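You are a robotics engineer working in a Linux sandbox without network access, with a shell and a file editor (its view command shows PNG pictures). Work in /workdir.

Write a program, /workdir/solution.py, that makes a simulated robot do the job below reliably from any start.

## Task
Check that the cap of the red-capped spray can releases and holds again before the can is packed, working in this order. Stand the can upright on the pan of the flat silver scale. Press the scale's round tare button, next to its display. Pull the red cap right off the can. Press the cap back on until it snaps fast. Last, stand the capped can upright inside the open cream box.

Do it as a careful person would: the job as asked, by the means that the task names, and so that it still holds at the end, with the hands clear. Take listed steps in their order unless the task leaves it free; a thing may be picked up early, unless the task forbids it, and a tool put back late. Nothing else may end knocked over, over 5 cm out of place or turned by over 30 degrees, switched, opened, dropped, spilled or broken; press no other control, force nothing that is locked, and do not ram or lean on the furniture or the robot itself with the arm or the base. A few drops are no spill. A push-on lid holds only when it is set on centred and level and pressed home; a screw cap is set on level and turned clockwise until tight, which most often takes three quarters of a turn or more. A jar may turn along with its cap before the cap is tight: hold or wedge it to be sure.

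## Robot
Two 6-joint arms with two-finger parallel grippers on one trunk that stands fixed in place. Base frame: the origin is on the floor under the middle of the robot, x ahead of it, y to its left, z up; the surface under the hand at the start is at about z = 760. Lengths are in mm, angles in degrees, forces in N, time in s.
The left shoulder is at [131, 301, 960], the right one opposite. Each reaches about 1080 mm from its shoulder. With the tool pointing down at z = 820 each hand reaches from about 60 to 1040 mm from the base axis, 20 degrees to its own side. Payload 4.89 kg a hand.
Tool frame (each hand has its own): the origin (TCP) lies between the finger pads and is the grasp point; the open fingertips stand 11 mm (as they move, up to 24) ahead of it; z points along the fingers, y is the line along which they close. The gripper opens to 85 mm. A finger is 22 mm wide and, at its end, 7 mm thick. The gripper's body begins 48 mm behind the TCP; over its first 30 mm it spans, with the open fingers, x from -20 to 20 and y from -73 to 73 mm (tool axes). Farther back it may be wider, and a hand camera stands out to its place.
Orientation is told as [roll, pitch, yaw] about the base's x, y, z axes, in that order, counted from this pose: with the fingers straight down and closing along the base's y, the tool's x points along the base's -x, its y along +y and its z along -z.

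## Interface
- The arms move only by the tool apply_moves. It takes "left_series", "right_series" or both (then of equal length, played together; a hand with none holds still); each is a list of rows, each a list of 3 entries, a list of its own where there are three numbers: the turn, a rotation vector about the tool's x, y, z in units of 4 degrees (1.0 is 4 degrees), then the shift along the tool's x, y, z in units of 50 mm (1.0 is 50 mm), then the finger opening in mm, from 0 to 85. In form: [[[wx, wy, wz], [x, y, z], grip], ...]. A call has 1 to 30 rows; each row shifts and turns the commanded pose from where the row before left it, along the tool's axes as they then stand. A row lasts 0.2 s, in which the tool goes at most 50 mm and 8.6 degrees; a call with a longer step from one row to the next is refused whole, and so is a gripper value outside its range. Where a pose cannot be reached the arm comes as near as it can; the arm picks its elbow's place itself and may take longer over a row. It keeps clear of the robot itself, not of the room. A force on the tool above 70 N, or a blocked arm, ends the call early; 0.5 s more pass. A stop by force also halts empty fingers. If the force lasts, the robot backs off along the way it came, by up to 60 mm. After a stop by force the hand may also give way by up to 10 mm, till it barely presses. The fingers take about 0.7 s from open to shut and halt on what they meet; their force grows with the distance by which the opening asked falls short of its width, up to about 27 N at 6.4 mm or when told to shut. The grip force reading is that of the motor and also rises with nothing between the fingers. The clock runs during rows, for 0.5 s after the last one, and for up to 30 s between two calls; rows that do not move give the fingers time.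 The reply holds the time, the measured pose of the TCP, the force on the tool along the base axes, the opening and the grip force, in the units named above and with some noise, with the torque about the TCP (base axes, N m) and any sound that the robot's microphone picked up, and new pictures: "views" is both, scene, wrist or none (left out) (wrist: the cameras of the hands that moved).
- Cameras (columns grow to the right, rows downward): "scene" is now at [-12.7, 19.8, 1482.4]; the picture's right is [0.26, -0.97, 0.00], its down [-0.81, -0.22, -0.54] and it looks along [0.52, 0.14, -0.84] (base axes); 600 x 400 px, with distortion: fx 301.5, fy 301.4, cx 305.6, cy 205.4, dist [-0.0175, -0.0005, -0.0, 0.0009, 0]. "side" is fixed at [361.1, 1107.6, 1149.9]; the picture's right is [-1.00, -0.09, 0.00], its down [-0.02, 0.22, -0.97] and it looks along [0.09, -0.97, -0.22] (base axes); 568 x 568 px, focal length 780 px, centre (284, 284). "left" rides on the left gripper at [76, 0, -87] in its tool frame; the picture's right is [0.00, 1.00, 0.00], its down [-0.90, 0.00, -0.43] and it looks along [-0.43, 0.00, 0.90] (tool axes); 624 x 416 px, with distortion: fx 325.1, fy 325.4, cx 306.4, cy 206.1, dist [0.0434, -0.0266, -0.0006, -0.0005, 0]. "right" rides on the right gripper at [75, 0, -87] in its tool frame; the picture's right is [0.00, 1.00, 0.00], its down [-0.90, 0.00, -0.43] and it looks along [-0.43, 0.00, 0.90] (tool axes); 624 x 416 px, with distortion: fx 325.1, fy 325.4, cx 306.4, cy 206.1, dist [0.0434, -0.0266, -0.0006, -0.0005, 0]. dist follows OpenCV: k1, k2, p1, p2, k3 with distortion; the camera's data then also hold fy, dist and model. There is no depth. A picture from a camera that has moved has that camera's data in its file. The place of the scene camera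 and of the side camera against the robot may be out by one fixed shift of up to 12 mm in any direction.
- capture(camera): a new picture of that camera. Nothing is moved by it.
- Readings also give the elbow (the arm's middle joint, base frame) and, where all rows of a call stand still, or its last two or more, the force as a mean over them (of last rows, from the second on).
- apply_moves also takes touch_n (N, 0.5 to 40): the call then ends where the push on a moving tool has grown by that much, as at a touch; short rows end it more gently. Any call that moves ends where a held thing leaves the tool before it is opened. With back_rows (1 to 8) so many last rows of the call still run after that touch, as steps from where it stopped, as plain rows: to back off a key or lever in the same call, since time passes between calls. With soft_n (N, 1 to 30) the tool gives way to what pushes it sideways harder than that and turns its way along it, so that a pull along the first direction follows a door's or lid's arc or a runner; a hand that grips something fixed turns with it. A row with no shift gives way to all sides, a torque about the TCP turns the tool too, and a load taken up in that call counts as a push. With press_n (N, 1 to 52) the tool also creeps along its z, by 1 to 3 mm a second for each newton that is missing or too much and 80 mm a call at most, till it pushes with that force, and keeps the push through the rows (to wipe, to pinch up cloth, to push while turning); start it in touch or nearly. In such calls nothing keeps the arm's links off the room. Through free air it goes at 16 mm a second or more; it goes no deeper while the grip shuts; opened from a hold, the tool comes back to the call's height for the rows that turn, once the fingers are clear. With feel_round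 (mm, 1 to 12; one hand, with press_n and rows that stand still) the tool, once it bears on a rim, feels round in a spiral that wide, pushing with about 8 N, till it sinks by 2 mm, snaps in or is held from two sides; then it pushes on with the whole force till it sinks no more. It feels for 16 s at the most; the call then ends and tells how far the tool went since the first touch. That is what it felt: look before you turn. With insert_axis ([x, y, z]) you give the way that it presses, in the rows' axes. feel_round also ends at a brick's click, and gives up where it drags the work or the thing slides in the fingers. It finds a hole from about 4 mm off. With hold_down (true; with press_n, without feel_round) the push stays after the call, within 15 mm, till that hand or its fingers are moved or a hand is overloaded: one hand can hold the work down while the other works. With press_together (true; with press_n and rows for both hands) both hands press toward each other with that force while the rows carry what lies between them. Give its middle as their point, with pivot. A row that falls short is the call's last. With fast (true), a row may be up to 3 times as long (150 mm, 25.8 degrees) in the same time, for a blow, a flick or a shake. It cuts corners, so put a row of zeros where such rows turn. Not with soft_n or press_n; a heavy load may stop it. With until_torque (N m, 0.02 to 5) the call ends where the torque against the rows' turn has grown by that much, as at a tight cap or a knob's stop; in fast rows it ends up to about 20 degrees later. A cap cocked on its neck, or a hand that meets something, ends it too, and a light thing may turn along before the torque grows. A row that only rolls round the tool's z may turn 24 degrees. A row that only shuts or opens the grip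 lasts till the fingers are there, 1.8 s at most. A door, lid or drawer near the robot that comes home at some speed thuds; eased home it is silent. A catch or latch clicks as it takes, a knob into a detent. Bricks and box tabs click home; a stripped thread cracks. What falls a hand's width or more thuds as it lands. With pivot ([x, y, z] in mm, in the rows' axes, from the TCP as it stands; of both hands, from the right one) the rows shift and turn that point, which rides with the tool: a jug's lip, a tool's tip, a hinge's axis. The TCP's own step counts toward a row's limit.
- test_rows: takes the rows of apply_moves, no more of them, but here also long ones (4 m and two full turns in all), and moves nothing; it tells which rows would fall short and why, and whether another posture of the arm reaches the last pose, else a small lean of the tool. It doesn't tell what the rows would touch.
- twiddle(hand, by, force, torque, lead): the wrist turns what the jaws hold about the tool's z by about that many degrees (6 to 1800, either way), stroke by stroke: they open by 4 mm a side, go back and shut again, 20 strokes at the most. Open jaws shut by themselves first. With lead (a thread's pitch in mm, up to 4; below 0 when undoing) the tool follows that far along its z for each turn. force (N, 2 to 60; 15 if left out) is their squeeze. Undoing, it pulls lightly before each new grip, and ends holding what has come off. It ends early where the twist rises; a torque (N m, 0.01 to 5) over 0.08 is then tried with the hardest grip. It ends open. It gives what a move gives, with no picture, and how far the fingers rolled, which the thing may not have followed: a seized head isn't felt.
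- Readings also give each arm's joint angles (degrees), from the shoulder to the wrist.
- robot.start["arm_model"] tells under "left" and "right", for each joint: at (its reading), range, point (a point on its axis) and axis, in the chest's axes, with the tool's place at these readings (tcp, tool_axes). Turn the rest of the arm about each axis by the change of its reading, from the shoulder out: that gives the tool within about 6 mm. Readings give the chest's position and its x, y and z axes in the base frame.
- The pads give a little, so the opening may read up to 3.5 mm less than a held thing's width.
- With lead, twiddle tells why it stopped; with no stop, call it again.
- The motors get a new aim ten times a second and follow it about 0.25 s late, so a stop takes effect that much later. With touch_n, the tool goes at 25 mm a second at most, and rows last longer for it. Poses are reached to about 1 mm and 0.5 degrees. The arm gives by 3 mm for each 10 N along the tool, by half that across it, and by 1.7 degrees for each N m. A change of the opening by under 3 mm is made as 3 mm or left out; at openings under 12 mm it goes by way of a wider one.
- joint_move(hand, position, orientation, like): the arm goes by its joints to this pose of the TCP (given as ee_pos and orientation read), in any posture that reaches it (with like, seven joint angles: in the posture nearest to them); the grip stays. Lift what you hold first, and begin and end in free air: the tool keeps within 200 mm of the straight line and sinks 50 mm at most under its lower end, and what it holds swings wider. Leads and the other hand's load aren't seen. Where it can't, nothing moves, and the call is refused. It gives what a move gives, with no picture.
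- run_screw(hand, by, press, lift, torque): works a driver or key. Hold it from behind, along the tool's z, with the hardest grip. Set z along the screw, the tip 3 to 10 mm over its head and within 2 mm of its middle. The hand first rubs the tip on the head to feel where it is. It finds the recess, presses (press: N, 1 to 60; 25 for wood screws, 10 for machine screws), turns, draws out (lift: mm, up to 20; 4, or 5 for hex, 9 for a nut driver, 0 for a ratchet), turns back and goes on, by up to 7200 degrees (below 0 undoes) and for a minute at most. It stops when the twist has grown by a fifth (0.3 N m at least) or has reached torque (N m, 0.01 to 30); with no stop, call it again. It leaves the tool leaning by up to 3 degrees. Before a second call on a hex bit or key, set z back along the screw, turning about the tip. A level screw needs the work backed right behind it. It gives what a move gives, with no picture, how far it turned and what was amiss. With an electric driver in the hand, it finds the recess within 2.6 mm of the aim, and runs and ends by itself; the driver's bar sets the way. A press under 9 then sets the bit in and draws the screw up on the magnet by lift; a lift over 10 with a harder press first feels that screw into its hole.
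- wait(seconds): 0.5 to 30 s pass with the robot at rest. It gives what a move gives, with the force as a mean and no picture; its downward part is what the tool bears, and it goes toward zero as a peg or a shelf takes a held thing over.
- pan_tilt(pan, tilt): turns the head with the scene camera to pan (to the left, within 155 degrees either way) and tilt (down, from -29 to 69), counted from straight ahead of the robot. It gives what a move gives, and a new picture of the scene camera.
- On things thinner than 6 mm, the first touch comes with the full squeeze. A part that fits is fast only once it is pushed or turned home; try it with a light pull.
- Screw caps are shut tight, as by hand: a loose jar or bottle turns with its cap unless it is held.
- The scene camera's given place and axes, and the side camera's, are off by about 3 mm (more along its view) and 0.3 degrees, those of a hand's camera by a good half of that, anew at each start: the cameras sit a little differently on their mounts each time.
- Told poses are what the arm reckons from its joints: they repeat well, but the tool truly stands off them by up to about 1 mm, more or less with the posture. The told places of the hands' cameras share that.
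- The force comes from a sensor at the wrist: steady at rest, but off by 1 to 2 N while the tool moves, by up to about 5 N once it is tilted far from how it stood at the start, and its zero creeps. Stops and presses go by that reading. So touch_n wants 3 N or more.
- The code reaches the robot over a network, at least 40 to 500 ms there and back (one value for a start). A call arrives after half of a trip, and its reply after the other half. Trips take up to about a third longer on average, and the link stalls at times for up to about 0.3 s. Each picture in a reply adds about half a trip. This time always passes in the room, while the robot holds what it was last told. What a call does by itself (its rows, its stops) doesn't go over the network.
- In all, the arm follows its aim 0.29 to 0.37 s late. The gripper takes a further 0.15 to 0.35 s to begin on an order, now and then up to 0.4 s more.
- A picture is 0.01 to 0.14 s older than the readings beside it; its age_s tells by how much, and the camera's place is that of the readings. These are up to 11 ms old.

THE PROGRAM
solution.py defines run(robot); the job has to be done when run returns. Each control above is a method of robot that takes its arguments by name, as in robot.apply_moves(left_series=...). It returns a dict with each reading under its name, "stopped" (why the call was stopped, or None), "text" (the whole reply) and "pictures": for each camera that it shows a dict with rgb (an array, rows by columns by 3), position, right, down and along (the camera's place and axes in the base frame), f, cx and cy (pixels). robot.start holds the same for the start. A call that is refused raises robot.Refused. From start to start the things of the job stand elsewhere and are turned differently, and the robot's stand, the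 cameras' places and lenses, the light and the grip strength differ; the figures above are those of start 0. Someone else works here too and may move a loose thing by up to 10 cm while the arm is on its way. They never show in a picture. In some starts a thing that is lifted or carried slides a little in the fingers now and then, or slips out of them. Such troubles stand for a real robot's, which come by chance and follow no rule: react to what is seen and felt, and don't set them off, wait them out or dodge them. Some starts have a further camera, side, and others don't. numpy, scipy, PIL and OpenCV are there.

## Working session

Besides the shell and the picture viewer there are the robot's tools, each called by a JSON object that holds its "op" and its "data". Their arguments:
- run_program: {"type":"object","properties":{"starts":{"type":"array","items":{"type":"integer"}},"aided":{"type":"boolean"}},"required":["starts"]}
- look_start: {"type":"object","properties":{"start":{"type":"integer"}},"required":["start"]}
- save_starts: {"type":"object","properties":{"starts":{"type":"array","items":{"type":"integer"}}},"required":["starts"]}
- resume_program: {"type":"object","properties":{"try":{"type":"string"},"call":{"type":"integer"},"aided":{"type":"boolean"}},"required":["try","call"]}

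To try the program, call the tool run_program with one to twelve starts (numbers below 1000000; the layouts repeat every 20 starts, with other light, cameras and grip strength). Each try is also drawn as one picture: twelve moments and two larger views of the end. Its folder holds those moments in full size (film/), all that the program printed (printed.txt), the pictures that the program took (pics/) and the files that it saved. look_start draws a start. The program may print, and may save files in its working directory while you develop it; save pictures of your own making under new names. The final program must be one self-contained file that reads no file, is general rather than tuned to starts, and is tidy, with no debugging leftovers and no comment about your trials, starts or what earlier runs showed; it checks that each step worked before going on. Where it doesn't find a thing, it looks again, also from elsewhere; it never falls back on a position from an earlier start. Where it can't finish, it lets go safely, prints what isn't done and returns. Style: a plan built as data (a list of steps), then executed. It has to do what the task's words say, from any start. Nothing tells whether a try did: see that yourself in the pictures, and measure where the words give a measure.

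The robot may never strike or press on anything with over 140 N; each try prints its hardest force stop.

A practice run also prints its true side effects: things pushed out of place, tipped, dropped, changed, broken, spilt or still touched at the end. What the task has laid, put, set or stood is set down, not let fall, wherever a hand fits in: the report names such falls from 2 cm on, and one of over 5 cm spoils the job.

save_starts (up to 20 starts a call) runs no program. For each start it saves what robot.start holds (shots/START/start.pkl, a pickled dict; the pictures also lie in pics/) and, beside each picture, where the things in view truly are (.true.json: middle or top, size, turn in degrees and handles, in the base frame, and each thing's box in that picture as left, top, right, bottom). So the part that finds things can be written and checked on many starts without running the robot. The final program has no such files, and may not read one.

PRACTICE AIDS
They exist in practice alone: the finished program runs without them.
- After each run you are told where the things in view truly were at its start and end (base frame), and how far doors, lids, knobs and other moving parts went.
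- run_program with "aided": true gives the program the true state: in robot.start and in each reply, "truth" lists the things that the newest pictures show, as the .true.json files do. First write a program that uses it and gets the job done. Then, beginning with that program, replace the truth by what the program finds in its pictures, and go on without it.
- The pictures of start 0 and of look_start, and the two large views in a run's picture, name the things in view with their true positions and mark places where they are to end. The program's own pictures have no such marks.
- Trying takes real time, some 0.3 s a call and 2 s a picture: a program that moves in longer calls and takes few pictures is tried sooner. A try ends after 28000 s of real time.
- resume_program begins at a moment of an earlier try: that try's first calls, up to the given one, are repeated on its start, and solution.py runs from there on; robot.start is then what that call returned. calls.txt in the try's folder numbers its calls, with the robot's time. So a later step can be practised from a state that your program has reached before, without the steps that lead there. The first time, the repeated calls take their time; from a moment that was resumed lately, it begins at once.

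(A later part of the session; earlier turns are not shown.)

```bash
cd /workdir && cat src/40_hand.py
```

```text
# ---------------------------------------------------------------- moving

OPEN, SHUT = 85.0, 0.0
ROW_TIME, MOST_ROWS = 0.2, 30
WRIST_RANGE = 172.0
TRAVEL_Z, LOOK_Z = TABLE_Z + 270, TABLE_Z + 320
TOOL_LENGTH, WRIST_LINK, WRIST_RADIUS, ARM_LENGTH = 242.0, 100.0, 60.0, 790.0
FINGERS_DOWN = np.diag([-1.0, 1.0, -1.0])
CAMERA_AT, CAMERA_SIGHT = np.array([76.0, 0.0, -87.0]), np.array([-0.43, 0.0, 0.9])
# The open gripper as blocks in the tool's frame: fingertips, knuckles, palm, camera and shaft.
GRIPPER = np.array([[(-11, 43, -20), (11, 50, 18)], [(-11, -50, -20), (11, -43, 18)],
                    [(-15, 43, -48), (15, 64, -20)], [(-15, -64, -48), (15, -43, -20)],
                    [(-20, -73, -78), (20, 73, -48)], [(55, -22, -112), (95, 22, -75)],
                    [(-40, -45, -280), (40, 45, -78)]], float)
GRIPPER_POINTS = np.array([point for block in GRIPPER for point in product(
    *(np.linspace(low, high, int((high - low) / 25) + 2) for low, high in block.T))])


class Trouble(Exception):
    """Something has not gone as planned."""


def tool_axes(yaw, lean):
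    """Fingers down and tipped by lean toward the heading yaw; the camera looks that way too."""
    return turn("z", yaw) @ turn("y", -lean) @ FINGERS_DOWN


def slope(axis, yaw):
    """How far an axis is tipped from the vertical toward the heading yaw."""
    return float(np.degrees(np.arctan2(axis @ heading(yaw), axis[2])))


def yaw_and_lean(axes):
    yaw = bearing(axes[:, 1]) - 90
    return yaw, -slope(-axes[:, 2], yaw)


class Link:
    """The robot, its latest readings and what it has heard lately."""

    def __init__(self, robot):
        self.robot = robot
        self.reading = dict(robot.start)
        self.sounds = ""

    def call(self, control, **arguments):
        try:
            reply = getattr(self.robot, control)(**arguments)
        except self.robot.Refused as refusal:
            raise Trouble(f"{control} was refused: {refusal}") from None
        self.reading.update(reply)
        self.sounds += " ".join(line for line in reply["text"].splitlines() if line.startswith("heard"))
        return reply

    def wait(self, seconds):
        self.call("wait", seconds=seconds)

    def listen(self):
        self.sounds = ""

    def heard(self, sound):
        return sound in self.sounds


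class Hand:
    """One arm. Its fingers always close along a level line, so a pose is a place, a yaw and a lean."""

    def __init__(self, link, name):
        self.link, self.name = link, name
        self.side = 1 if name == "left" else -1
        joints = np.array(link.reading["arm_model"][name]["point"]) + link.reading["chest position"]
        self.base = joints[0]
        self.wrist_offset = flat_distance(joints[0], joints[1])
        self.opening = OPEN
        self.load = self.taken = self.first_sight = self.idle_force = None
        self.stay()

    def read(self, key):
        return np.array(self.link.reading[f"{self.name}_{key}"], float)

    @property
    def place(self):
        return self.read("ee_pos")

    @property
    def axes(self):
        return turn("xyz", self.read("orientation")) @ FINGERS_DOWN

    @property
    def force(self):
        return self.read("ft_force")

    @property
    def holding(self):
        """Whether the fingers are shut on something about as wide as the can."""
        return self.opening == SHUT and 45 < self.read("finger_gap") < 2 * CAN_RADIUS + 5

    @property
    def held(self):
        """The pose of what the hand holds."""
        return Can(self.place + self.axes @ self.load.cap, self.axes @ self.load.axis)

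    @property
    def weight(self):
        """How much harder the hand is pulled down than before it took hold."""
        return float(self.idle_force[2] - self.force[2])

    def in_fingers(self, can):
        """A pose in the tool's frame, centred between the fingers."""
        cap, axis = (np.array([can.cap - self.place, can.axis]) @ self.axes) * (1, 0, 1)
        return Can(cap, axis / np.linalg.norm(axis))

    def take(self, can):
        """Shut the fingers on the can or on its cap, and note how it looks there."""
        self.idle_force = self.force
        self.set_fingers(SHUT)
        if not self.holding:
            self.set_fingers(OPEN)
            raise Trouble(f"the {self.name} hand closed on nothing")
        self.load = self.taken = self.in_fingers(can)
        self.first_sight = self.sight_of_cap(self.picture())

    def sight_of_cap(self, view):
        """Where the picture shows the held cap's middle, in the tool's frame; None if it doesn't."""
        look = Colours(view, last_row=view.project(self.place)[1])
        seen = refine_can([look], self.held, whole=False, tilts=(), spread=6.0)
        return self.in_fingers(seen).cap if look.quality(seen, whole=False)[0] > 0.6 else None

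    def check_load(self):
        """Look whether the load has slid in the fingers; give the picture."""
        view = self.picture()
        if not self.holding:
            raise Trouble(f"the {self.name} hand lost what it held")
        sight = self.sight_of_cap(view)
        if sight is not None:
            slid = sight - (self.taken.cap if self.first_sight is None else self.first_sight)
            self.load = Can(self.taken.cap + slid * (np.linalg.norm(slid) > 3), self.taken.axis)
        return view

    def stay(self):
        """Take the measured pose as the one that is wanted and was last ordered."""
        self.aim, self.ordered = self.place, (self.place, self.axes)
        self.yaw, self.lean = yaw_and_lean(self.axes)

    def reach(self, place):
        return flat_distance(place, self.base)

    def outward(self, place):
        return bearing(place - self.base)

    def arm_heading(self, place):
        """The way the arm points while its wrist is over a place."""
        offset = np.arcsin(self.wrist_offset / max(self.reach(place), self.wrist_offset))
        return self.outward(place) + self.side * np.degrees(offset)

    def wrist(self, place, axes):
        """The wrist's two joints at a pose of the tool, and how far they are from lining up (0 to 1)."""
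        outer = place - TOOL_LENGTH * axes[:, 2]
        link = np.cross(axes[:, 2], heading(self.arm_heading(outer) + 90))
        bend = max(np.linalg.norm(link), 1e-6)
        return outer, outer - WRIST_LINK * link / bend, bend

    def strain(self, place, yaw, lean=0.0):
        """How far a pose lies outside those that the arm takes with ease."""
        outer, inner, bend = self.wrist(place, tool_axes(yaw, lean))
        stretch = np.sqrt(max(np.sum((inner - self.base) ** 2) - self.wrist_offset ** 2, 0.0))
        return max(stretch - ARM_LENGTH, 300 - self.reach(outer), 260 - np.hypot(*outer[:2]),
                   200 * (0.45 - bend), 0.0)

    def reachable_yaw(self, yaw, place):
        """The nearest yaw within the wrist's range, counted on from the way the arm points."""
        middle = self.arm_heading(place)
        return middle + np.clip(wrap(yaw - middle), -WRIST_RANGE, WRIST_RANGE)

    def gap(self, points):
        """How far points lie outside the gripper."""
        local = ((points - self.place) @ self.axes)[:, None]
        return np.maximum(GRIPPER[:, 0] - local, local - GRIPPER[:, 1]).max(axis=2).min(axis=1)

    def move(self, place=None, yaw=None, lean=None, opening=None, speed=220.0, spin=36.0,
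             touch=None, bearing_on=False):
        """Go straight to a pose at this speed (mm/s) and spin (degrees/s).

        With touch, stop where the force has grown by that much, and tell whether it did.
        A hand that bears on something moves on from its last order, not from where it is.
        """
        if not bearing_on:
            self.ordered = self.place, self.axes
        self.aim = self.aim if place is None else np.array(place, float)
        self.yaw = self.reachable_yaw(self.yaw if yaw is None else yaw, self.aim)
        self.lean = self.lean if lean is None else lean
        loaded = self.holding and opening is None
        self.opening = self.opening if opening is None else opening
        rows = self.rows(speed, spin, eased=loaded and not touch)
        rows += [[[0.0] * 3, [0.0] * 3, self.opening]] * (2 if bearing_on else 0)
        options, stop = {"touch_n": touch} if touch else {}, None
        try:
            while rows and not stop:
                options[f"{self.name}_series"], rows = rows[:MOST_ROWS], rows[MOST_ROWS:]
                stop = self.link.call("apply_moves", **options)["stopped"]
            if loaded and not (self.holding and "left the tool" not in (stop or "")):
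                raise Trouble(f"the {self.name} hand lost what it held")
            if stop and not touch:
                raise Trouble(f"the {self.name} arm was stopped")
            if not stop and not bearing_on and np.linalg.norm(self.place - self.aim) > 10:
                raise Trouble(f"the {self.name} hand fell short of its aim")
        except Trouble:
            self.stay()
            raise
        if stop:
            self.stay()
        return bool(stop)

    def rows(self, speed, spin, eased):
        """The rows that lead from the pose last ordered to the aim."""
        start = self.ordered[0]
        yaw, lean = yaw_and_lean(self.ordered[1])
        nearest = self.reachable_yaw(yaw, start)
        yaw = nearest + wrap(yaw - nearest)
        seconds = max(np.linalg.norm(self.aim - start) / speed,
                      np.hypot(self.yaw - yaw, self.lean - lean) / spin, ROW_TIME)
        shares = np.linspace(0, 1, int(np.ceil(seconds / ROW_TIME * (1.5 if eased else 1))) + 1)[1:]
        if eased:
            shares -= np.sin(2 * np.pi * shares) / (4 * np.pi)
        rows = []
        for share in shares:
            point = start + share * (self.aim - start)
            axes = tool_axes(yaw + share * (self.yaw - yaw), lean + share * (self.lean - lean))
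            last_point, last_axes = self.ordered
            twist = Rotation.from_matrix(last_axes.T @ axes).as_rotvec(degrees=True)
            rows.append([(twist / 4).tolist(), ((point - last_point) @ last_axes / 50).tolist(),
                         self.opening])
            self.ordered = point, axes
        return rows

    def shift(self, by, **options):
        return self.move(self.aim + by, **options)

    def rest(self, rows=1, **options):
        still = [[[0.0] * 3, [0.0] * 3, self.opening]] * rows
        return self.link.call("apply_moves", **{f"{self.name}_series": still}, **options)

    def set_fingers(self, opening):
        self.opening = opening
        self.rest()

    def picture(self):
        """A picture from the hand at rest; the readings that come with it are steady too."""
        return View(self.rest(2, views="wrist")["pictures"][self.name])

    def withdraw(self):
        """Take the empty hand out of the things and up into free air."""
        if self.aim[2] < TRAVEL_Z - 5:
            if self.lean < -75:
                self.shift(-130 * tool_axes(self.yaw, self.lean)[:, 2], speed=120.0)
            self.move(at(self.aim, max(TRAVEL_Z, self.aim[2])), speed=160.0)

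    def travel(self, place, yaw, lean=0.0, opening=OPEN):
        """Bring the empty hand to a pose by way of the free air."""
        self.withdraw()
        self.move(at(place, max(place[2], TRAVEL_Z)), yaw, lean, opening)
        if place[2] < TRAVEL_Z:
            self.move(place, speed=160.0)

    def look_from(self, target, yaw, z=LOOK_Z, beside=0.0, lean=0.0):
        """Where the hand has to be to have a target in the middle of its picture."""
        camera, sight = np.array([CAMERA_AT, CAMERA_SIGHT]) @ tool_axes(yaw, lean).T
        place = target + sight * (z + camera[2] - target[2]) / sight[2] - camera
        return place + beside * heading(yaw + 90)

    def look_at(self, target, z=LOOK_Z, besides=(0.0,), lean=0.0):
        """Pictures of a target, with the yaw nearest to straight out that the arm takes with ease."""
        def effort(swing):
            yaw = self.outward(target) + swing
            return abs(swing) / 10 + sum(
                self.strain(self.look_from(target, yaw, z, beside, lean), yaw, lean) for beside in besides)

        yaw, views = self.outward(target) + min(range(-150, 151, 15), key=effort), []
        for beside in besides:
            self.travel(self.look_from(target, yaw, z, beside, lean), yaw, lean)
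            views.append(self.picture())
        return views

    def park(self):
        """Put the hand out of the other's way, unless it holds something."""
        place = at(self.base + (370, self.side * 130, 0), TABLE_Z + 390)
        if not self.holding and np.linalg.norm(self.aim - place) > 5:
            self.travel(place, 0.0)
```

```bash
cd /workdir && sed -n 1,330p src/50_job.py
```

```text
# ---------------------------------------------------------------- the job

WORK_MIDDLE, WORK_REACH, MOVED_REACH = (500.0, 0.0), 600.0, 130.0
HEAD_POSES = ((0, 55), (25, 50), (-25, 50), (0, 68))
CAP_GRIP, BODY_GRIP, LEAST_HOLD = CAN_HEIGHT - 26, 82.0, 10.0
SIDE_YAW, SIDE_LEAN, STEEP_LEAN = 75.0, -85.0, -22.0
CARRY_SPEED, CLEARANCE, APPROACH = 120.0, 50.0, 75.0
SHUT_TIP = 23.5
CAP_LIFT, MOST_PUSH, LIGHT_PULL, CAN_WEIGHT = 75.0, 52.0, 2.0, 3.0

Grip = namedtuple("Grip", "effort hand place yaw lean")


class Bench:
    """The two hands and what they know of the things on the worktop.

    While the cap is off, `can` is the pose of the cap alone and `bare` that of the can under it.
    """

    def __init__(self, robot):
        self.link = Link(robot)
        self.left, self.right = Hand(self.link, "left"), Hand(self.link, "right")
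        self.scale = self.box = self.can = self.bare = None
        self.overviews = cycle(self.ways_to_look())

    @property
    def whole(self):
        return self.bare is None

    def other(self, hand):
        return self.right if hand is self.left else self.left

    def hand_for(self, hand, place):
        """This hand, or the other one if the place is too far for it; the idle one makes way."""
        hand = hand if hand.reach(place) < 900 else self.other(hand)
        self.other(hand).park()
        return hand

    # ------------------------------------------------------------ finding things

    def ways_to_look(self):
        """Ways to take a picture of the worktop."""
        def scene():
            return View(self.link.call("capture", camera="scene")["pictures"]["scene"])

        def into_box():
            if not self.box:
                return scene()
            hand = self.hand_for(self.right, self.box.middle)
            return hand.look_at(self.box.middle, RIM_Z + 200, lean=STEEP_LEAN)[0]

        def head(pan, tilt):
            self.right.park()
            self.left.park()
            return View(self.link.call("pan_tilt", pan=pan, tilt=tilt)["pictures"]["scene"])

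        def wrist(hand, target):
            return self.hand_for(hand, target).look_at(target, TABLE_Z + 420)[0]

        ways = [scene] + [partial(head, *pose) for pose in HEAD_POSES]
        ways.insert(2, into_box)
        return ways + [partial(wrist, hand, np.array([x, y * hand.side, TABLE_Z]))
                       for hand in (self.left, self.right)
                       for x, y in ((480, 400), (620, 100), (300, 100))]

    def survey(self):
        """Look round until the scale, the box and the can all have a rough place."""
        for _ in range(14):
            if self.scale and self.box and self.can:
                return
            view = next(self.overviews)()
            self.scale = self.scale or find_scale(view, WORK_MIDDLE, WORK_REACH)
            self.box = self.box or find_box(view, WORK_MIDDLE, WORK_REACH)
            self.can = self.can or self.make_out([Colours(view)], 0.4)
        missing = [name for name in ("scale", "box", "can") if not getattr(self, name)]
        if missing:
            raise Trouble("not found: " + ", ".join(missing))

    def look_at_scale(self):
        self.right.park()
        hand, scale = self.left, self.scale
        hand.travel(hand.look_from(scale.middle, scale.yaw, TRAVEL_Z), scale.yaw)
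        self.scale = find_scale(hand.picture(), scale.middle, MOVED_REACH, 0.6)
        if not self.scale:
            raise Trouble("the scale is not where it was seen")

    def look_at_box(self):
        view = self.hand_for(self.right, self.box.middle).look_at(self.box.middle, RIM_Z + 260)[0]
        self.box = find_box(view, self.box.middle, MOVED_REACH)
        if not self.box:
            raise Trouble("the box is not where it was seen")

    def make_out(self, looks, least, **where):
        """The pose of the can, or of its lone cap, if all pictures show it clearly enough."""
        can = find_can(looks, self.whole, **where)
        return can if can and all(look.quality(can, self.whole)[0] > least for look in looks) else None

    def at_rest(self, looks, can):
        """Sharpen a pose that is nearly upright or nearly flat by setting it on its support."""
        if can.tilt < 9 or can.tilt > 171:
            axis = UP
        elif abs(can.tilt - 90) < (4 if self.whole else 12):
            axis = heading(bearing(can.axis))
        else:
            return can if self.whole or can.tilt < 90 else Can(can.cap, -can.axis)
        z = self.support(self.middle_of(can)) + depth_below_cap(axis, self.whole)
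        return shift_can(looks, Can(at(can.cap, can.cap[2] if self.on_can(can) else z), axis), self.whole)

    def locate_can(self, hand):
        """Find the exact pose of the can, or of its lone cap, in two pictures from a hand."""
        for attempt in range(4):
            if not self.on_can(self.can):
                self.let_go(self.left)
            self.survey()
            target, self.can = self.middle_of(self.can), None
            target[2] = min(target[2], PAN_Z + (110 if self.whole else CAP_MIDDLE))
            lean = STEEP_LEAN * (attempt > 0 and self.box.gap(target) < 80)
            views = self.hand_for(hand, target).look_at(target, besides=(60, -60), lean=lean)
            looks = [Colours(view) for view in reversed(views)]
            if can := self.make_out(looks, 0.6, near=target, reach=350):
                self.can = self.at_rest(looks, can)
                if flat_distance(self.middle_of(can), target) < 70:
                    return self.can
            for look in looks:
                self.can = self.can or self.make_out([look], 0.6, near=target, reach=350)
        raise Trouble("the can could not be made out")

    def confirm_can(self, hand):
        """Check from where the hand is now that the can has not moved."""
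        look = Colours(hand.picture())
        can = shift_can([look], self.can, self.whole)
        moved = can.cap - self.can.cap
        if (look.quality(can, self.whole)[0] < 0.5
                or np.linalg.norm(moved - (moved @ can.axis) * can.axis / 2) > 10):
            raise Trouble("the can is not where it was seen")

    def middle_of(self, can):
        return can.along(BODY_GRIP if self.whole else CAP_MIDDLE)

    def on_can(self, cap):
        """Whether a lone cap is up at the top of the can."""
        return bool(cap and not self.whole and cap.cap[2] > PAN_Z + BODY_GRIP)

    def on_pan(self):
        return bool(self.can and self.can.tilt < 1
                    and flat_distance(self.can.foot, self.scale.point(PAN_AT)) < 35)

    def in_box(self, point):
        return self.box.gap(point) < -BOX_LIP

    def support(self, point):
        """The height of what a thing at this place stands on."""
        if self.scale.gap(point) < 0:
            return PAN_Z
        return BOX_FLOOR_Z if self.in_box(point) else TABLE_Z

    # ------------------------------------------------------------ finding room

    def clearance(self, hand, place, yaw, lean):
        """How far a hand that comes down to a pose stays from the ground, and from what stands on it."""
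        axes = tool_axes(yaw, lean)
        joint = hand.wrist(place, axes)[1]
        points = np.r_[place + GRIPPER_POINTS @ axes.T, joint + WRIST_RADIUS * sphere(30)]
        ground = points[:, 2] - np.where(self.scale.gap(points) < 4, PAN_Z, TABLE_Z)
        points = np.concatenate([points + rise * UP for rise in range(0, 160, 30)])
        depth = np.clip((RIM_Z - points[:, 2]) / (RIM_Z - TABLE_Z), 0, 1)
        wall = self.box.gap(points) + BOX_TAPER * depth
        wall = -wall - BOX_LIP if self.in_box(place) else wall - 5
        gaps = [np.maximum(wall, points[:, 2] - RIM_Z),
                np.maximum(work_area_margin(points), points[:, 2] - TRAVEL_Z)]
        if not self.whole:
            gaps.append(self.bare.gap(points))
        if self.other(hand).holding:
            gaps.append(self.other(hand).gap(points))
        return ground.min(), np.min(gaps)

    def turning(self, can, yaw):
        """The change of lean that brings the can upright; a cap on its head takes two such turns."""
        return 90.0 if can.tilt > 135 else slope(can.axis, yaw)

    def grips(self, hand):
        """The ways in which a hand has room to take the can, or its lone cap, and to set it upright."""
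        can = self.can
        tipped = np.hypot(*can.axis[:2])
        outward = hand.outward(can.cap)
        yaws = bearing(can.axis) + np.array([0, 180]) if tipped else outward + np.arange(-165, 166, 15)
        heights = (BODY_GRIP, 100, 120, CAP_GRIP) if self.whole else (CAP_GRIP, CAP_MIDDLE, CAP_MIDDLE + 3)
        lowest = -25 if can.tilt < 25 else SIDE_LEAN - 3 if self.whole else -70
        for yaw, lean, height in product(yaws, range(-70, 36, 5), heights):
            end = lean + self.turning(can, yaw)
            if not lowest <= end <= 35 or (self.whole and not tipped and height < CAP_GRIP):
                continue
            place = can.along(height)
            ground, room = self.clearance(hand, place, yaw, lean)
            own = can.gap(place + GRIPPER_POINTS @ tool_axes(yaw, lean).T, self.whole).min()
            strain = max(hand.strain(point, yaw, lean) for point in (place, at(place, TRAVEL_Z)))
            if min(ground, own - 3, room + 4) > 0 and strain < 28:
                lever = height - heights[0]
                yield Grip(strain + max(35 - room, 0) + max(6 - ground, 0) + lever * (0.1 + tipped / 3)
                           + abs(wrap(yaw - outward)) / 20 + abs(lean) / 8 + abs(end) / 20,
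                           hand, place, yaw, lean)

    def free_spot(self, hand, lean):
        """A place on the worktop within reach of both hands, and a yaw to put a thing down there."""
        def merit(option):
            place, yaw = option
            room = min(self.clearance(hand, place, yaw, lean)[1], self.box.gap(place) - 60,
                       self.scale.gap(place) - 30, 70)
            return (room - hand.strain(place, yaw, lean) - hand.strain(at(place, TRAVEL_Z), yaw, hand.lean)
                    - self.other(hand).strain(place, 0.0) - flat_distance(place, hand.aim) / 30)

        z = TABLE_Z + (BODY_GRIP if self.whole else CAN_RADIUS)
        places = [np.array([x, y, z]) for x, y in product(range(280, 690, 40), range(-280, 290, 40))]
        return max(((place, hand.outward(place) + swing) for place in places
                    for swing in (-45, 0, 45)), key=merit)

    def route(self, start, end):
        """Level waypoints along which a can that hangs low keeps off the box."""
        def room(a, b):
            return self.box.gap(np.linspace(a[:2], b[:2], 25)).min()

        least = min(CAN_RADIUS + 35, room(start, start) - 1, room(end, end) - 1)
        if room(start, end) >= least:
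            return [end]
        corners = [at((x, y), end[2]) for x in range(220, 740, 25) for y in range(-500, 500, 25)]
        corners = [c for c in corners if min(room(start, c), room(c, end)) >= least]
        if not corners:
            raise Trouble("there is no way round the box")
        return [min(corners, key=lambda c: flat_distance(start, c) + flat_distance(c, end)), end]

    # ------------------------------------------------------------ taking and putting

    def grasp(self, *hands):
        """Close the best suited hand on the can, or on its lone cap; give that hand."""
        grips = [grip for hand in hands for grip in self.grips(hand)]
        if not grips:
            self.roll_clear()
            raise Trouble("the fingers had no room beside the can")
        _, hand, place, yaw, lean = min(grips, key=lambda grip: grip.effort)
        self.other(hand).park()
        hand.travel(place + APPROACH * UP, yaw, lean)
        self.confirm_can(hand)
        if hand.move(place, touch=6):
            raise Trouble(f"the {hand.name} hand met something on its way down")
        self.confirm_can(hand)
        hand.take(self.can)
        return hand

    def lift(self, hand):
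        """Lift what a hand has just taken, and check that it comes along."""
        hand.shift((PAN_Z + CLEARANCE - self.support(hand.aim)) * UP, speed=60.0)
        self.check_grip(hand)

    def check_grip(self, hand):
        """Look at the held can; put it down again if it hangs by the very tips of the fingers."""
        hand.check_load()
        self.can = hand.held
        if (hand.place - self.can.foot) @ self.can.axis > CAN_HEIGHT - LEAST_HOLD:
            self.let_go(hand)
            raise Trouble("the can has slid in the fingers")

    def carry(self, hand, place, yaw=None, lean=None, **options):
        """Move a loaded hand, and keep track of where its load was last."""
        try:
            return hand.move(place, yaw, lean, **{"speed": CARRY_SPEED, **options})
        finally:
            self.can = hand.held

    def hold_at(self, hand, point, yaw=None, height=0.0, **options):
        """Move the load, upright, until the point at this height over the can's foot is there."""
        yaw = hand.reachable_yaw(hand.yaw if yaw is None else yaw, point)
        lean = slope(FINGERS_DOWN @ hand.load.axis, 0.0)
        return self.carry(hand, point - tool_axes(yaw, lean) @ hand.load.along(height), yaw, lean, **options)

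    def set_down(self, hand, foot):
        """Lower the held can until it bears on what is at this point, and let go."""
        touched = (self.hold_at(hand, foot + 12 * UP, touch=5)
                   or self.hold_at(hand, foot - 15 * UP, touch=4, speed=8.0))
        if touched:
            hand.check_load()
        if not touched or hand.held.foot[2] > foot[2] + 12:
            self.hold_at(hand, at(foot, hand.held.foot[2] + CLEARANCE))
            raise Trouble("the can did not come to rest where it should")
        hand.set_fingers(OPEN)
        hand.withdraw()

    def let_go(self, hand):
        """Lower what a hand holds until something bears it, then open and withdraw."""
        if hand.holding:
            hand.move(at(hand.aim, TABLE_Z + 10), touch=4, speed=15.0)
            hand.set_fingers(OPEN)
        hand.withdraw()

    def fetch(self, hand):
        """Close a hand on the cap from above, after standing up again whatever has fallen."""
        for _ in range(5):
            last = self.can
            can = self.locate_can(hand)
            if not (self.whole or self.on_can(can)):
                self.can = can = self.top_of_cap(can, last)
            within = can.tilt < (50 if self.on_can(can) else 1) and any(self.grips(hand))
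            if within and not (hand is self.left and self.in_box(can.cap)):
                return self.grasp(hand)
            self.stand_up()
        raise Trouble("the can could not be stood up")

    # ------------------------------------------------------------ when something has fallen

    def top_of_cap(self, cap, last):
        """Tell a fallen cap's top from its mouth: by a fingertip, or by how it was laid down."""
        if cap.tilt > 1:
            return Can(cap.cap, cap.axis * (-1 if last and last.axis @ cap.axis < 0 else 1))
        hand, top = self.hand_for(self.right, cap.cap), cap.along(CAN_HEIGHT + SHUT_TIP)
        hand.travel(top + 20 * UP, hand.outward(top), opening=SHUT)
        closed = hand.move(top - 14 * UP, touch=3, speed=10.0)
        hand.withdraw()
        return Can(cap.cap, UP if closed else -UP)

    def stand_up(self):
        """Pick up a fallen can or cap, turn it toward upright and put it down in the open."""
        self.let_go(self.left)
        hand = self.grasp(self.left, self.right)
        lean = hand.lean + self.turning(self.can, hand.yaw)
        hang = np.linalg.norm(hand.load.foot) if self.whole else CAN_RADIUS
        self.lift(hand)
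        place, yaw = self.free_spot(hand, lean)
        in_the_open = self.whole and self.box.gap(np.linspace(hand.aim, place, 25)).min() > 125
        level = (PAN_Z if in_the_open else RIM_Z) + CLEARANCE + hang
```

```bash
cd /workdir && sed -n 331,620p src/50_job.py
```

```text
        try:
            self.carry(hand, at(hand.aim, level))
            self.carry(hand, at(place, level), yaw)
            self.carry(hand, hand.aim, yaw, lean)
            self.carry(hand, at(place, TABLE_Z + CLEARANCE + hang))
        finally:
            self.let_go(hand)

    def roll_clear(self):
        """Roll a lying can a little way from the box's wall with a fingertip."""
        middle = self.middle_of(self.can)
        across = heading(bearing(self.can.axis) + 90)
        if self.in_box(middle):
            way = across * np.clip((self.box.middle - middle) @ across, -20, 20)
        else:
            way = across * 20 * np.sign(self.box.gap(middle + across) - self.box.gap(middle - across))
        hand = self.hand_for(self.right, middle)
        top = middle + (CAN_RADIUS + SHUT_TIP) * UP - way / 2
        hand.travel(top + 30 * UP, bearing(-way), 0.0 if self.in_box(middle) else 20.0, SHUT)
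        if hand.move(top - 12 * UP, touch=4, speed=10.0):
            hand.shift(2 * way - UP, speed=20.0)
        hand.withdraw()

    def regroup(self):
        """After trouble: take the empty hands up and let things come to rest."""
        for hand in (self.right, self.left):
            if not hand.holding:
                hand.withdraw()
        self.link.wait(2.0)


class Job(Bench):
    """The steps of the work. Each checks its result and can be begun again after trouble."""

    def __init__(self, robot):
        super().__init__(robot)
        self.seat = None
        self.cap_is_fast = False

    def stand_on_pan(self):
        hand = self.left
        if not hand.holding:
            self.survey()
            self.look_at_scale()
            self.lift(self.fetch(hand))
        spot = self.scale.point(PAN_AT)
        over = spot + CLEARANCE * UP
        if self.can.foot[2] < over[2] - 6:
            self.hold_at(hand, at(self.can.foot, over[2]))
        for point in self.route(self.can.foot, over):
            self.hold_at(hand, point, self.scale.yaw)
        self.check_grip(hand)
        self.set_down(hand, spot)
        self.locate_can(hand)
        if not self.on_pan():
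            raise Trouble("the can does not stand on the pan")

    def press_tare(self):
        hand = self.left
        if not self.on_pan():
            self.stand_on_pan()
        above = at(self.scale.point(BUTTON_AT), BUTTON_Z + 70)
        hand.travel(above, self.scale.yaw, opening=SHUT)
        button = find_button(hand.picture(), self.scale)
        if button is None:
            self.look_at_scale()
            raise Trouble("the tare button is not where it is due")
        clicks = 0
        for force in (6, 12, 24, 40):
            self.link.listen()
            hand.move(button + (SHUT_TIP + 7) * UP, speed=80.0)
            hand.move(button + (SHUT_TIP - 6 - force / 3) * UP, speed=4.0, touch=force)
            hand.move(above, self.scale.yaw, 0.0, speed=80.0)
            clicks += self.link.heard("click")
            self.link.wait(3.0)
            zero = shows_zero(hand.picture(), self.scale, button)
            if zero or clicks > (zero is False):
                return
        raise Trouble("the scale did not take the tare")

    def hold_body(self):
        """Take the can on the pan round its body, from the side, with the left hand."""
        hand = self.left
        if self.whole:
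            self.locate_can(hand)
            if not self.on_pan():
                self.stand_on_pan()
        can = self.bare or self.can
        place = can.along(BODY_GRIP)
        hand.travel(place - 130 * tool_axes(SIDE_YAW, SIDE_LEAN)[:, 2], SIDE_YAW, SIDE_LEAN)
        if self.whole:
            self.confirm_can(hand)
        hand.move(place, speed=80.0)
        hand.take(can)

    def ease_sideways(self):
        """Let the right hand give way until it no longer pushes the held can aside."""
        hand = self.right
        for _ in range(3):
            strain = (hand.force - hand.idle_force) * (1, 1, 0)
            if np.linalg.norm(strain) > 2.5:
                hand.shift(0.2 * strain, bearing_on=True)

    def pull_cap(self):
        hand = self.right
        if self.whole:
            if not self.left.holding:
                self.hold_body()
            self.can = self.left.held
            self.grasp(hand)
            self.ease_sideways()
            self.bare, self.seat = self.left.held, hand.held.cap
        elif not hand.holding:
            self.fetch(hand)
        start, lean = hand.place, hand.lean
        self.link.listen()
        for step in range(12):
            hand.shift(3.5 * UP, lean=lean + 1.5 * (-1) ** step * (step > 1), bearing_on=True)
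            if self.link.heard("pop") or hand.place[2] > start[2] + 12:
                break
        if hand.weight > 5:
            hand.move(hand.place, bearing_on=True)
            hand.set_fingers(OPEN)
            raise Trouble("the cap slid in the fingers and stayed on")
        over = self.seat + CAP_LIFT * UP
        self.carry(hand, at(hand.aim, over[2]), speed=60.0)
        if not self.left.holding:
            self.hold_at(hand, over, hand.outward(over), CAP_MIDDLE)
            self.hold_body()
        if Colours(self.left.picture()).quality(Can(self.seat, UP), whole=False)[0] > 0.4:
            raise Trouble("the cap is still on the can")

    def settle_cap(self):
        """Lower the held cap onto the can, giving way to the dome until it sits in the middle."""
        hand, seat = self.right, self.seat
        self.hold_at(hand, seat + CAP_LIFT * UP, hand.outward(seat), CAP_MIDDLE)
        hand.rest(2)
        hand.idle_force = hand.force
        self.hold_at(hand, seat + 25 * UP, height=CAP_MIDDLE, speed=60.0)
        hand.check_load()
        self.hold_at(hand, seat + 14 * UP, height=CAP_MIDDLE, speed=60.0)
        self.hold_at(hand, seat - 12 * UP, height=CAP_MIDDLE, speed=6.0, touch=3)
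        for _ in range(14):
            push = hand.force - hand.idle_force
            if push[2] > 3 and np.linalg.norm(push[:2]) < 0.25 * push[2] + 0.5:
                break
            hand.shift(at(0.4 * push, -1.5 * (push[2] < 5)), bearing_on=True)

    def push_home(self):
        """Push ever harder until the cap snaps or the fingers slide; tell whether it snapped."""
        hand = self.right
        start = hand.place
        for _ in range(16):
            if self.link.heard("snap") or -hand.weight > MOST_PUSH - 5 or hand.place[2] < start[2] - 6:
                break
            hand.shift(-3 * UP, bearing_on=True)
        hand.move(hand.place, bearing_on=True)
        return self.link.heard("snap")

    def push_with_fingertips(self):
        """Press on the cap's top, for a cap that needs more than the grip can give; then take it again."""
        hand = self.right
        top = self.seat + (CAP_HEIGHT / 2 + SHUT_TIP) * UP
        top -= SHUT_TIP * (tool_axes(hand.yaw, hand.lean)[:, 2] + UP)
        hand.set_fingers(OPEN)
        hand.move(top + 20 * UP, speed=80.0)
        hand.set_fingers(SHUT)
        hand.move(top - 12 * UP, speed=8.0, touch=4)
        snapped = self.push_home()
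        hand.move(top + 20 * UP, speed=80.0)
        self.can = Can(self.seat, UP)
        if snapped:
            self.grasp(hand)
            self.ease_sideways()
        return snapped

    def cap_holds(self):
        """Try the cap with a light pull."""
        hand = self.right
        for _ in range(12):
            hand.shift(0.7 * UP, bearing_on=True)
            if hand.weight > LIGHT_PULL or self.link.heard("pop"):
                break
        return hand.weight > LIGHT_PULL and not self.link.heard("pop")

    def press_cap(self):
        hand = self.right
        if not (hand.holding and self.left.holding):
            self.pull_cap()
        self.link.listen()
        self.settle_cap()
        self.cap_is_fast = (self.push_home() or self.push_with_fingertips()) and self.cap_holds()
        hand.set_fingers(OPEN)
        if not self.cap_is_fast:
            raise Trouble("the cap has not snapped fast")
        self.can, self.bare = self.left.held, None
        hand.withdraw()
        self.left.set_fingers(OPEN)
        self.left.withdraw()

    def pack(self):
        hand = self.right
        if not self.cap_is_fast:
            self.press_cap()
        if not hand.holding:
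            self.survey()
            self.look_at_box()
            self.lift(self.fetch(hand))
            if hand.weight < CAN_WEIGHT / 2:
                self.cap_is_fast = np.linalg.norm(hand.load.cap - hand.taken.cap) > 8
                self.let_go(hand)
                raise Trouble("the can's weight did not come with its cap")
        if not (self.in_box(self.can.foot) and self.can.foot[2] < RIM_Z):
            self.lift_into_box(hand)
        self.hold_at(hand, at(self.box.middle, BOX_FLOOR_Z + CLEARANCE))
        self.set_down(hand, at(self.box.middle, BOX_FLOOR_Z))
        can = self.locate_can(hand)
        self.look_at_box()
        if can.tilt > 1 or self.box.gap(can.foot) > -CAN_RADIUS:
            raise Trouble("the can does not stand in the box")
        hand.park()

    def lift_into_box(self, hand):
        """Carry the can low to the box, over its rim and a little way down into its middle."""
        over = RIM_Z + CLEARANCE
        if self.can.foot[2] < RIM_Z:
            way = np.linspace(self.can.foot, self.box.middle, 60)
            beside = way[max(np.argmax(self.box.gap(way) < CAN_RADIUS + 70) - 1, 0)]
            self.hold_at(hand, at(beside, PAN_Z + CLEARANCE))
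            self.check_grip(hand)
        self.hold_at(hand, at(self.can.foot, over))
        for _ in range(4):
            yaw = hand.yaw + wrap(self.box.yaw + 90 - hand.yaw, 180)
            self.hold_at(hand, at(self.box.middle, over), yaw)
            seen = find_box(hand.check_load(), self.box.middle, MOVED_REACH, 0.25)
            if not seen or flat_distance(seen.middle, self.box.middle) < 15:
                break
            self.box = seen
        if self.hold_at(hand, at(self.box.middle, RIM_Z - 15), touch=5):
            self.hold_at(hand, at(self.can.foot, over))
            raise Trouble("the can met something at the box's rim")


Step = namedtuple("Step", "words action tries")
PLAN = [
    Step("find the scale, the box and the can", Job.survey, 2),
    Step("stand the can on the scale's pan", Job.stand_on_pan, 12),
    Step("press the tare button", Job.press_tare, 6),
    Step("pull the cap off", Job.pull_cap, 10),
    Step("press the cap back on", Job.press_cap, 10),
    Step("stand the can in the box", Job.pack, 12),
]


def carry_out(job, step):
    """Try a step until it has worked; tell whether it did."""
    for attempt in range(step.tries):
        try:
            if attempt:
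                job.regroup()
            step.action(job)
            return True
        except Trouble as trouble:
            print(f"{step.words}: {trouble}")
    return False


def run(robot):
    job = Job(robot)
    for number, step in enumerate(PLAN):
        if not carry_out(job, step):
            for hand in (job.right, job.left):
                with suppress(Trouble):
                    job.let_go(hand)
            print("Not done:", "; ".join(left.words for left in PLAN[number:]))
            return
    print("Done: the capped can stands in the box.")
```

```bash
cd /workdir && cat spy.py x/faults.py lg.py ev.py
```

```text
# ================================================================ development logging
import json, sys, traceback
_F = None
def _log(*a):
    _F.write(" ".join(str(x) for x in a) + "\n"); _F.flush()
def _r(x, n=1):
    if x is None or isinstance(x, (bool, str)): return x
    if isinstance(x, Can): return f"Can{np.round(x.cap,1).tolist()} ax{np.round(x.axis,2).tolist()}"
    if isinstance(x, Flat): return f"Flat({x.x:.1f},{x.y:.1f},{x.yaw:.1f} s{x.score:.2f})"
    return np.round(np.array(x, float), n).tolist()
def _where():
    names = [f.name for f in traceback.extract_stack() if f.name in Job.__dict__ or f.name in Bench.__dict__ or f.name in Hand.__dict__]
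    return ">".join(n for n in names if n not in ("move", "shift", "carry", "rest"))
class Spy:
    def __init__(self, robot):
        self._r = robot; self.start = dict(robot.start); self.start.setdefault("arm_model", {h: {"point": [[60, 420 * k, 0], [60, 282 * k, 0]]} for h, k in (("left", 1), ("right", -1))}); self.start.setdefault("chest position", [0, 0, 960]); self.Refused = robot.Refused; self.n = 0; self.T = {}; self.h = "left"
    def __getattr__(self, name):
        def call(**kw):
            self.n += 1
            try: r = getattr(self._r, name)(**kw)
            except Exception as e:
                _log(self.n, name, "REFUSED", e); raise
            h = "left" if "left_series" in kw or kw.get("camera") == "left" else "right" if "right_series" in kw or kw.get("camera") == "right" else getattr(self, "h", "left")
            self.h = h
            t = r.get("truth") or []
            if isinstance(t, dict): t = t["things"]
            for x in t: self.T[x["name"] + ("/top" if "top" in x else "")] = x
            c, l, b = (self.T.get(k, {}) for k in ("penetrating oil can", "lid", "A-marked box"))
            tr = f"|| can {c.get('centre')} {c.get('tilt')} lid {l.get('centre')} {l.get('tilt')} box {b.get('centre',[0])[:2]} {b.get('yaw')}" if self.T else ""
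            heard = [x for x in r["text"].split("\n") if x.startswith("heard")]
            _log(self.n, name[:4], kw.get("camera", h)[0], _where(), "t%.0f" % r.get("clock", -1), r.get(h + "_ee_pos"), r.get(h + "_orientation"), "F", r.get(h + "_ft_force"), "g", r.get(h + "_finger_gap"), r.get(h + "_grasp_force"), (r["stopped"] or "")[:260], *heard, tr)
            return r
        return call
def _wrap(name):
    f = globals()[name]
    def g(*a, **k):
        out = f(*a, **k)
        if name == "refine_can" and any(x.name == "find_can" for x in traceback.extract_stack()): return out
        q = ""
        if isinstance(out, Can):
            whole = k.get("whole", a[2] if name == "refine_can" and len(a) > 2 else a[1] if name == "find_can" and len(a) > 1 else True)
            q = [_r(l.quality(out, whole), 2) for l in a[0]]
        _log("     =", name, "xy" if "shifts" in k else "", _r(out), q)
        return out
    globals()[name] = g
for _n in ("find_can", "refine_can", "find_scale", "find_box", "find_button", "shows_zero"): _wrap(_n)
_run = run
_print = print
def print(*a):
    _log("!!", *a); _print(*a)
def run(robot):
    global _F
    _F = open("log.txt", "w")
    try: _run(Spy(robot))
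    except Exception:
        _log(traceback.format_exc()); raise

# ================================================================ development: deliberate drops
_rng = None; _done = set()
def _drop(job, hand, place, yaw, lean, name):
    _done.add(name)
    _log("!! FAULT", name, np.round(place).tolist(), round(yaw), round(lean))
    hand.move(place, yaw, lean)
    job.can = hand.held
    hand.set_fingers(72.0); hand.withdraw(); hand.set_fingers(SHUT); hand.stay()
    raise Trouble("dropped on purpose")
_carry = Bench.carry
def _carry2(self, hand, place, yaw=None, lean=None, **o):
    global _rng
    if _rng is None: _rng = np.random.default_rng(int(abs(self.box.x * 1000 + self.scale.y * 77)) + SEED)
    r = _rng; w = _where()
    if "low" in FAULTS and "low" not in _done and w.endswith("stand_on_pan>hold_at"):
        _drop(self, hand, hand.aim + (-10 * UP), r.uniform(-180, 180), r.uniform(25, 35), "low")
    if "cap" in FAULTS and "cap" not in _done and "settle_cap" in w:
        _drop(self, hand, hand.aim + r.uniform(*CAP_OFF) * heading(r.uniform(0, 360)), hand.yaw, hand.lean, "cap")
    if "near" in FAULTS and "near" not in _done and "lift_into_box" in w and place[2] > 1100:
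        _drop(self, hand, hand.aim + (-10 * UP), r.uniform(-180, 180), r.uniform(25, 35), "near")
    if "box" in FAULTS and "box" not in _done and "lift_into_box" in w and o.get("touch"):
        _drop(self, hand, hand.aim + r.uniform(0, 40) * heading(r.uniform(0, 360)), self.box.yaw + r.choice([0, 180]) + r.uniform(-40, 40), r.uniform(*BOX_LEAN), "box")
    return _carry(self, hand, place, yaw, lean, **o)
Bench.carry = _carry2
_push = Job.push_home
def _push2(self):
    if "tips" in FAULTS and "tips" not in _done:
        _done.add("tips"); return False
    return _push(self)
Job.push_home = _push2
SEED, CAP_OFF, BOX_LEAN = 0, (10, 45), (10, 35)
import sys,re
# usage: lg.py run from to [width]
run=sys.argv[1]; a=int(sys.argv[2]); b=int(sys.argv[3]); w=int(sys.argv[4]) if len(sys.argv)>4 else 230
n=0; last=None
for l in open(f'runs/{run}/log.txt'):
    m=re.match(r'(\d+) ',l)
    if m: n=int(m.group(1))
    if a<=n<=b:
        l=l.rstrip()
        l=re.sub(r'stopped in row \d+ \(\w+ hand\): the force on the tool changed by as much as was asked[^|]*?(?=heard|\|\||$)','TOUCH ',l)
        l=re.sub(r'stopped in row \d+ \(\w+ hand\): ','STOP ',l)
        l=l.replace(', ',',').replace('.0,',',').replace('.0]',']').replace('  ',' ')
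        l=re.sub(r'^(\d+ \w+ \w) (?:\w+>)*(\w+>\w+) ',r'\1 \2 ',l)
        if '||' in l:
            h,t=l.split('||')
            if t==last: l=h
            last=t
        print(l[:w])
import sys,re,glob,numpy as np
# summary of runs: troubles, can/box moved while no hand held it, slides in the fingers
for d in sorted(sum([glob.glob(f'runs/{a}*') for a in sys.argv[1:]],[])):
    try: L=open(d+'/log.txt').read().splitlines()
    except FileNotFoundError: continue
    out=[]; last=None; rel={}; first=None; boxes=set(); picked=False
    for l in L:
        if l.startswith('!!') and 'Done' not in l: out.append(f'[{n}] '+l[3:])
        m=re.match(r'(\d+) \w+ (\w) (\S+) t\S+ (\[.*?\]) (\[.*?\]) F (\[.*?\]) g (\S+) (\S+)',l)
        if not m: continue
        n=int(m.group(1)); h=m.group(2); g=float(m.group(7)); p=np.array(eval(m.group(4)))
        t=re.search(r'\|\| can (\[.*?\]) (\S+) lid (\[.*?\]) (\S+) box (\[.*?\]) (\S+)',l)
        if not t: continue
        can,lid=np.array(eval(t.group(1))),np.array(eval(t.group(3))); boxes.add(t.group(5))
        if first is None: first=can
        if not picked and np.linalg.norm(can-first)>6: out.append(f'[{n}] can moved {first}->{can}'); first=can
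        if 45<g<70:
            picked=True
            r=np.linalg.norm(lid-p)
            if h in rel and abs(r-rel[h][0])>3 and not (h=='l' and 'pull' in m.group(3)) and 'press_cap' not in m.group(3): out.append(f'[{n}] {h} slid {r-rel[h][0]:.0f} in {m.group(3)}')
            if h in rel and abs(g-rel[h][1])>1.5: out.append(f'[{n}] {h} gap {rel[h][1]}->{g}')
            rel[h]=(r,g)
        else: rel.pop(h,None)
    print(d[5:], 'calls',n, 'OK' if any('Done' in l for l in L if l.startswith('!!')) else 'FAIL', 'boxes',boxes-{'[0]'} if len(boxes-{'[0]'})>1 else '', '; '.join(out)[:600])
```

```bash
cd /workdir && grep -n '!!' runs/012_start3/log.txt | head; grep -n '!!' runs/012_start4/log.txt | head -20; grep -n '!!' runs/012_start2/log.txt | head -20; python3 lg.py 012_start3 30 60 260
```

```text
69:!! pull the cap off: the right hand fell short of its aim
72:!! pull the cap off: the right hand fell short of its aim
75:!! pull the cap off: the right hand fell short of its aim
78:!! pull the cap off: the right hand fell short of its aim
81:!! pull the cap off: the right hand fell short of its aim
84:!! pull the cap off: the right hand fell short of its aim
87:!! pull the cap off: the right hand fell short of its aim
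90:!! pull the cap off: the right hand fell short of its aim
93:!! pull the cap off: the right hand fell short of its aim
96:!! pull the cap off: the right hand fell short of its aim
69:!! pull the cap off: the right hand fell short of its aim
85:!! FAULT cap [558.0, 305.0, 1006.0] 128 30
90:!! press the cap back on: dropped on purpose
95:!! press the cap back on: the right hand fell short of its aim
126:!! press the cap back on: the right hand fell short of its aim
135:!! press the cap back on: the right hand fell short of its aim
144:!! press the cap back on: the right hand fell short of its aim
153:!! press the cap back on: the right hand fell short of its aim
162:!! press the cap back on: the right hand fell short of its aim
171:!! press the cap back on: the right hand fell short of its aim
180:!! press the cap back on: the right hand fell short of its aim
189:!! press the cap back on: the right hand fell short of its aim
193:!! Not done: press the cap back on; stand the can in the box
81:!! FAULT cap [510.0, 294.0, 1006.0] -15 0
86:!! press the cap back on: dropped on purpose
89:!! press the cap back on: the right hand fell short of its aim
92:!! press the cap back on: the left hand fell short of its aim
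95:!! press the cap back on: the left hand fell short of its aim
98:!! press the cap back on: the left hand fell short of its aim
101:!! press the cap back on: the left hand fell short of its aim
104:!! press the cap back on: the left hand fell short of its aim
107:!! press the cap back on: the left hand fell short of its aim
110:!! press the cap back on: the left hand fell short of its aim
113:!! press the cap back on: the left hand fell short of its aim
115:!! Not done: press the cap back on; stand the can in the box
30 appl l press_tare>travel t59 [413.2,265.6,850.7] [-0.2,0.2,-0.2] F [0.4,0.1,0.5] g 0.0 31.1 || can [517,319,859] 0 lid [517,319,931] 0 box [467,-251] -21.0
31 appl l press_tare>picture t60 [413.2,265.6,851] [-0.2,0.1,-0.2] F [0.5,-0.2,0.7] g 0.0 31.1 
   = find_button [412.4,267,781]
32 appl l press_tare t61 [412.4,266.8,810.8] [-0.2,0.1,-0.2] F [0,-0.1,0] g 0.0 31.3 
33 appl l press_tare t65 [412.3,266.6,803] [0.3,0,-0.2] F [0,-0.2,3.5] g 0.0 33.9 TOUCH heard: click 
34 appl l press_tare t67 [412.6,266.5,850.1] [-0.3,-0.4,-0.2] F [0.7,-0.3,0.1] g 0.0 30.8 
35 wait l press_tare t70 [412.8,266.5,850] [-0.3,-0.4,-0.2] F [0.8,-0.3,0.1] g 0.0 30.9 
36 appl l press_tare>picture t71 [412.8,266.5,850] [-0.3,-0.4,-0.2] F [0.7,-0.1,0] g 0.0 31.1 
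   = shows_zero True
37 appl l let_go>withdraw t73 [414.4,265.3,1030] [0.3,0,-0.2] F [0.4,-0.2,-0.2] g 0.0 31.4 
38 appl l look_at>travel t75 [461.1,394.4,1079.7] [-0.4,0.3,-12] F [0.7,-0.2,0.3] g 85.1 0.1 
39 appl l look_at>picture t76 [460.8,394.2,1079.7] [-0.1,0.2,-12.1] F [0.5,-0.4,0.1] g 85.1 0.1 
40 appl l look_at>travel t78 [435.5,277.2,1079.4] [0.1,0.3,-12.1] F [0.8,-0.1,-0.1] g 85.1 0.0 
41 appl l look_at>picture t79 [435.2,277.2,1079.6] [-0.1,0.2,-12.1] F [0.7,0.3,0] g 85.1 0.0 
   = find_can Can[516,320.7,930.6] ax[-0.01,0,1] [[0.96,0.78],[0.95,0.77]]
   = refine_can xy Can[517.1,320.5,931] ax[0,0,1] [[0.93,0.76],[0.91,0.77]]
42 appl l hold_body>travel t85 [551.7,445.2,1031.3] [-0.4,85,74.2] F [3.5,-3.2,4.9] g 85.1 0.0 
43 appl l hold_body>travel t87 [552,445.7,871.1] [-0.9,85.1,74.2] F [3.4,-2.8,5] g 85.1 0.0 
44 appl l confirm_can>picture t88 [551.9,445.8,870.9] [-0.7,84.9,74.4] F [3.3,-2.9,4.9] g 85.1 0.0 
   = refine_can xy Can[514.2,316.8,931] ax[0,0,1] [[0.88,0.93]]
45 appl l pull_cap>hold_body t91 [516.8,320.4,860] [-0.7,85,74.4] F [3.5,-3.1,4.5] g 85.1 0.0 
46 appl l take>set_fingers t93 [516.9,320.6,860] [-0.7,84.9,74.4] F [3.4,-2.6,4.6] g 65.7 43.7 
47 appl l take>picture t94 [516.9,320.6,860] [-0.6,84.9,74.5] F [3.9,-2.3,4.8] g 65.7 43.6 
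   = refine_can Can[512.3,317,924.7] ax[-0,0,1] [[0.99,0]]
48 appl r grasp>travel t99 [510.7,261.3,1038.4] [0,-23.4,-13.7] F [-0.4,-0.5,-0.3] g 85.1 0.0 
!! pull the cap off: the right hand fell short of its aim
49 wait r regroup t102 [510.9,260.9,1038.7] [0.1,-23.4,-13.7] F [-0.4,-0.5,0] g 85.1 0.1 
50 appl r grasp>travel t103 [510.8,260.9,1038.7] [0.1,-23.4,-13.7] F [0.1,-0.5,0] g 85.1 0.1 
!! pull the cap off: the right hand fell short of its aim
51 wait r regroup t106 [510.9,260.9,1038.7] [0.1,-23.4,-13.7] F [-0.5,-0.5,0.1] g 85.1 0.1 
52 appl r grasp>travel t107 [510.8,260.9,1038.7] [0.1,-23.4,-13.7] F [-0.3,-0.6,0] g 85.1 0.1 
!! pull the cap off: the right hand fell short of its aim
53 wait r regroup t109 [510.8,260.9,1038.7] [0.1,-23.4,-13.7] F [-0.4,-0.6,0] g 85.1 0.1 
54 appl r grasp>travel t110 [510.9,260.9,1038.7] [0.1,-23.4,-13.7] F [-0.3,-0.4,-0.2] g 85.1 0.1 
!! pull the cap off: the right hand fell short of its aim
55 wait r regroup t113 [510.9,260.9,1038.7] [0.1,-23.4,-13.7] F [-0.4,-0.7,0.1] g 85.1 0.1 
56 appl r grasp>travel t114 [510.9,260.9,1038.7] [0.1,-23.4,-13.7] F [-0.2,-0.6,0.1] g 85.1 0.1 
!! pull the cap off: the right hand fell short of its aim
57 wait r regroup t117 [510.9,260.9,1038.7] [0.1,-23.4,-13.7] F [-0.4,-0.6,-0.2] g 85.1 0.1 
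58 appl r grasp>travel t118 [510.8,260.9,1038.7] [0.1,-23.4,-13.7] F [-0.3,-0.5,0] g 85.1 0.1 
!! pull the cap off: the right hand fell short of its aim
59 wait r regroup t121 [510.8,260.9,1038.7] [0.1,-23.4,-13.7] F [-0.2,-0.4,-0.1] g 85.1 0.1 
60 appl r grasp>travel t122 [510.9,260.9,1038.7] [0.1,-23.4,-13.7] F [-0.3,-0.5,0.1] g 85.1 0.1 
!! pull the cap off: the right hand fell short of its aim
```

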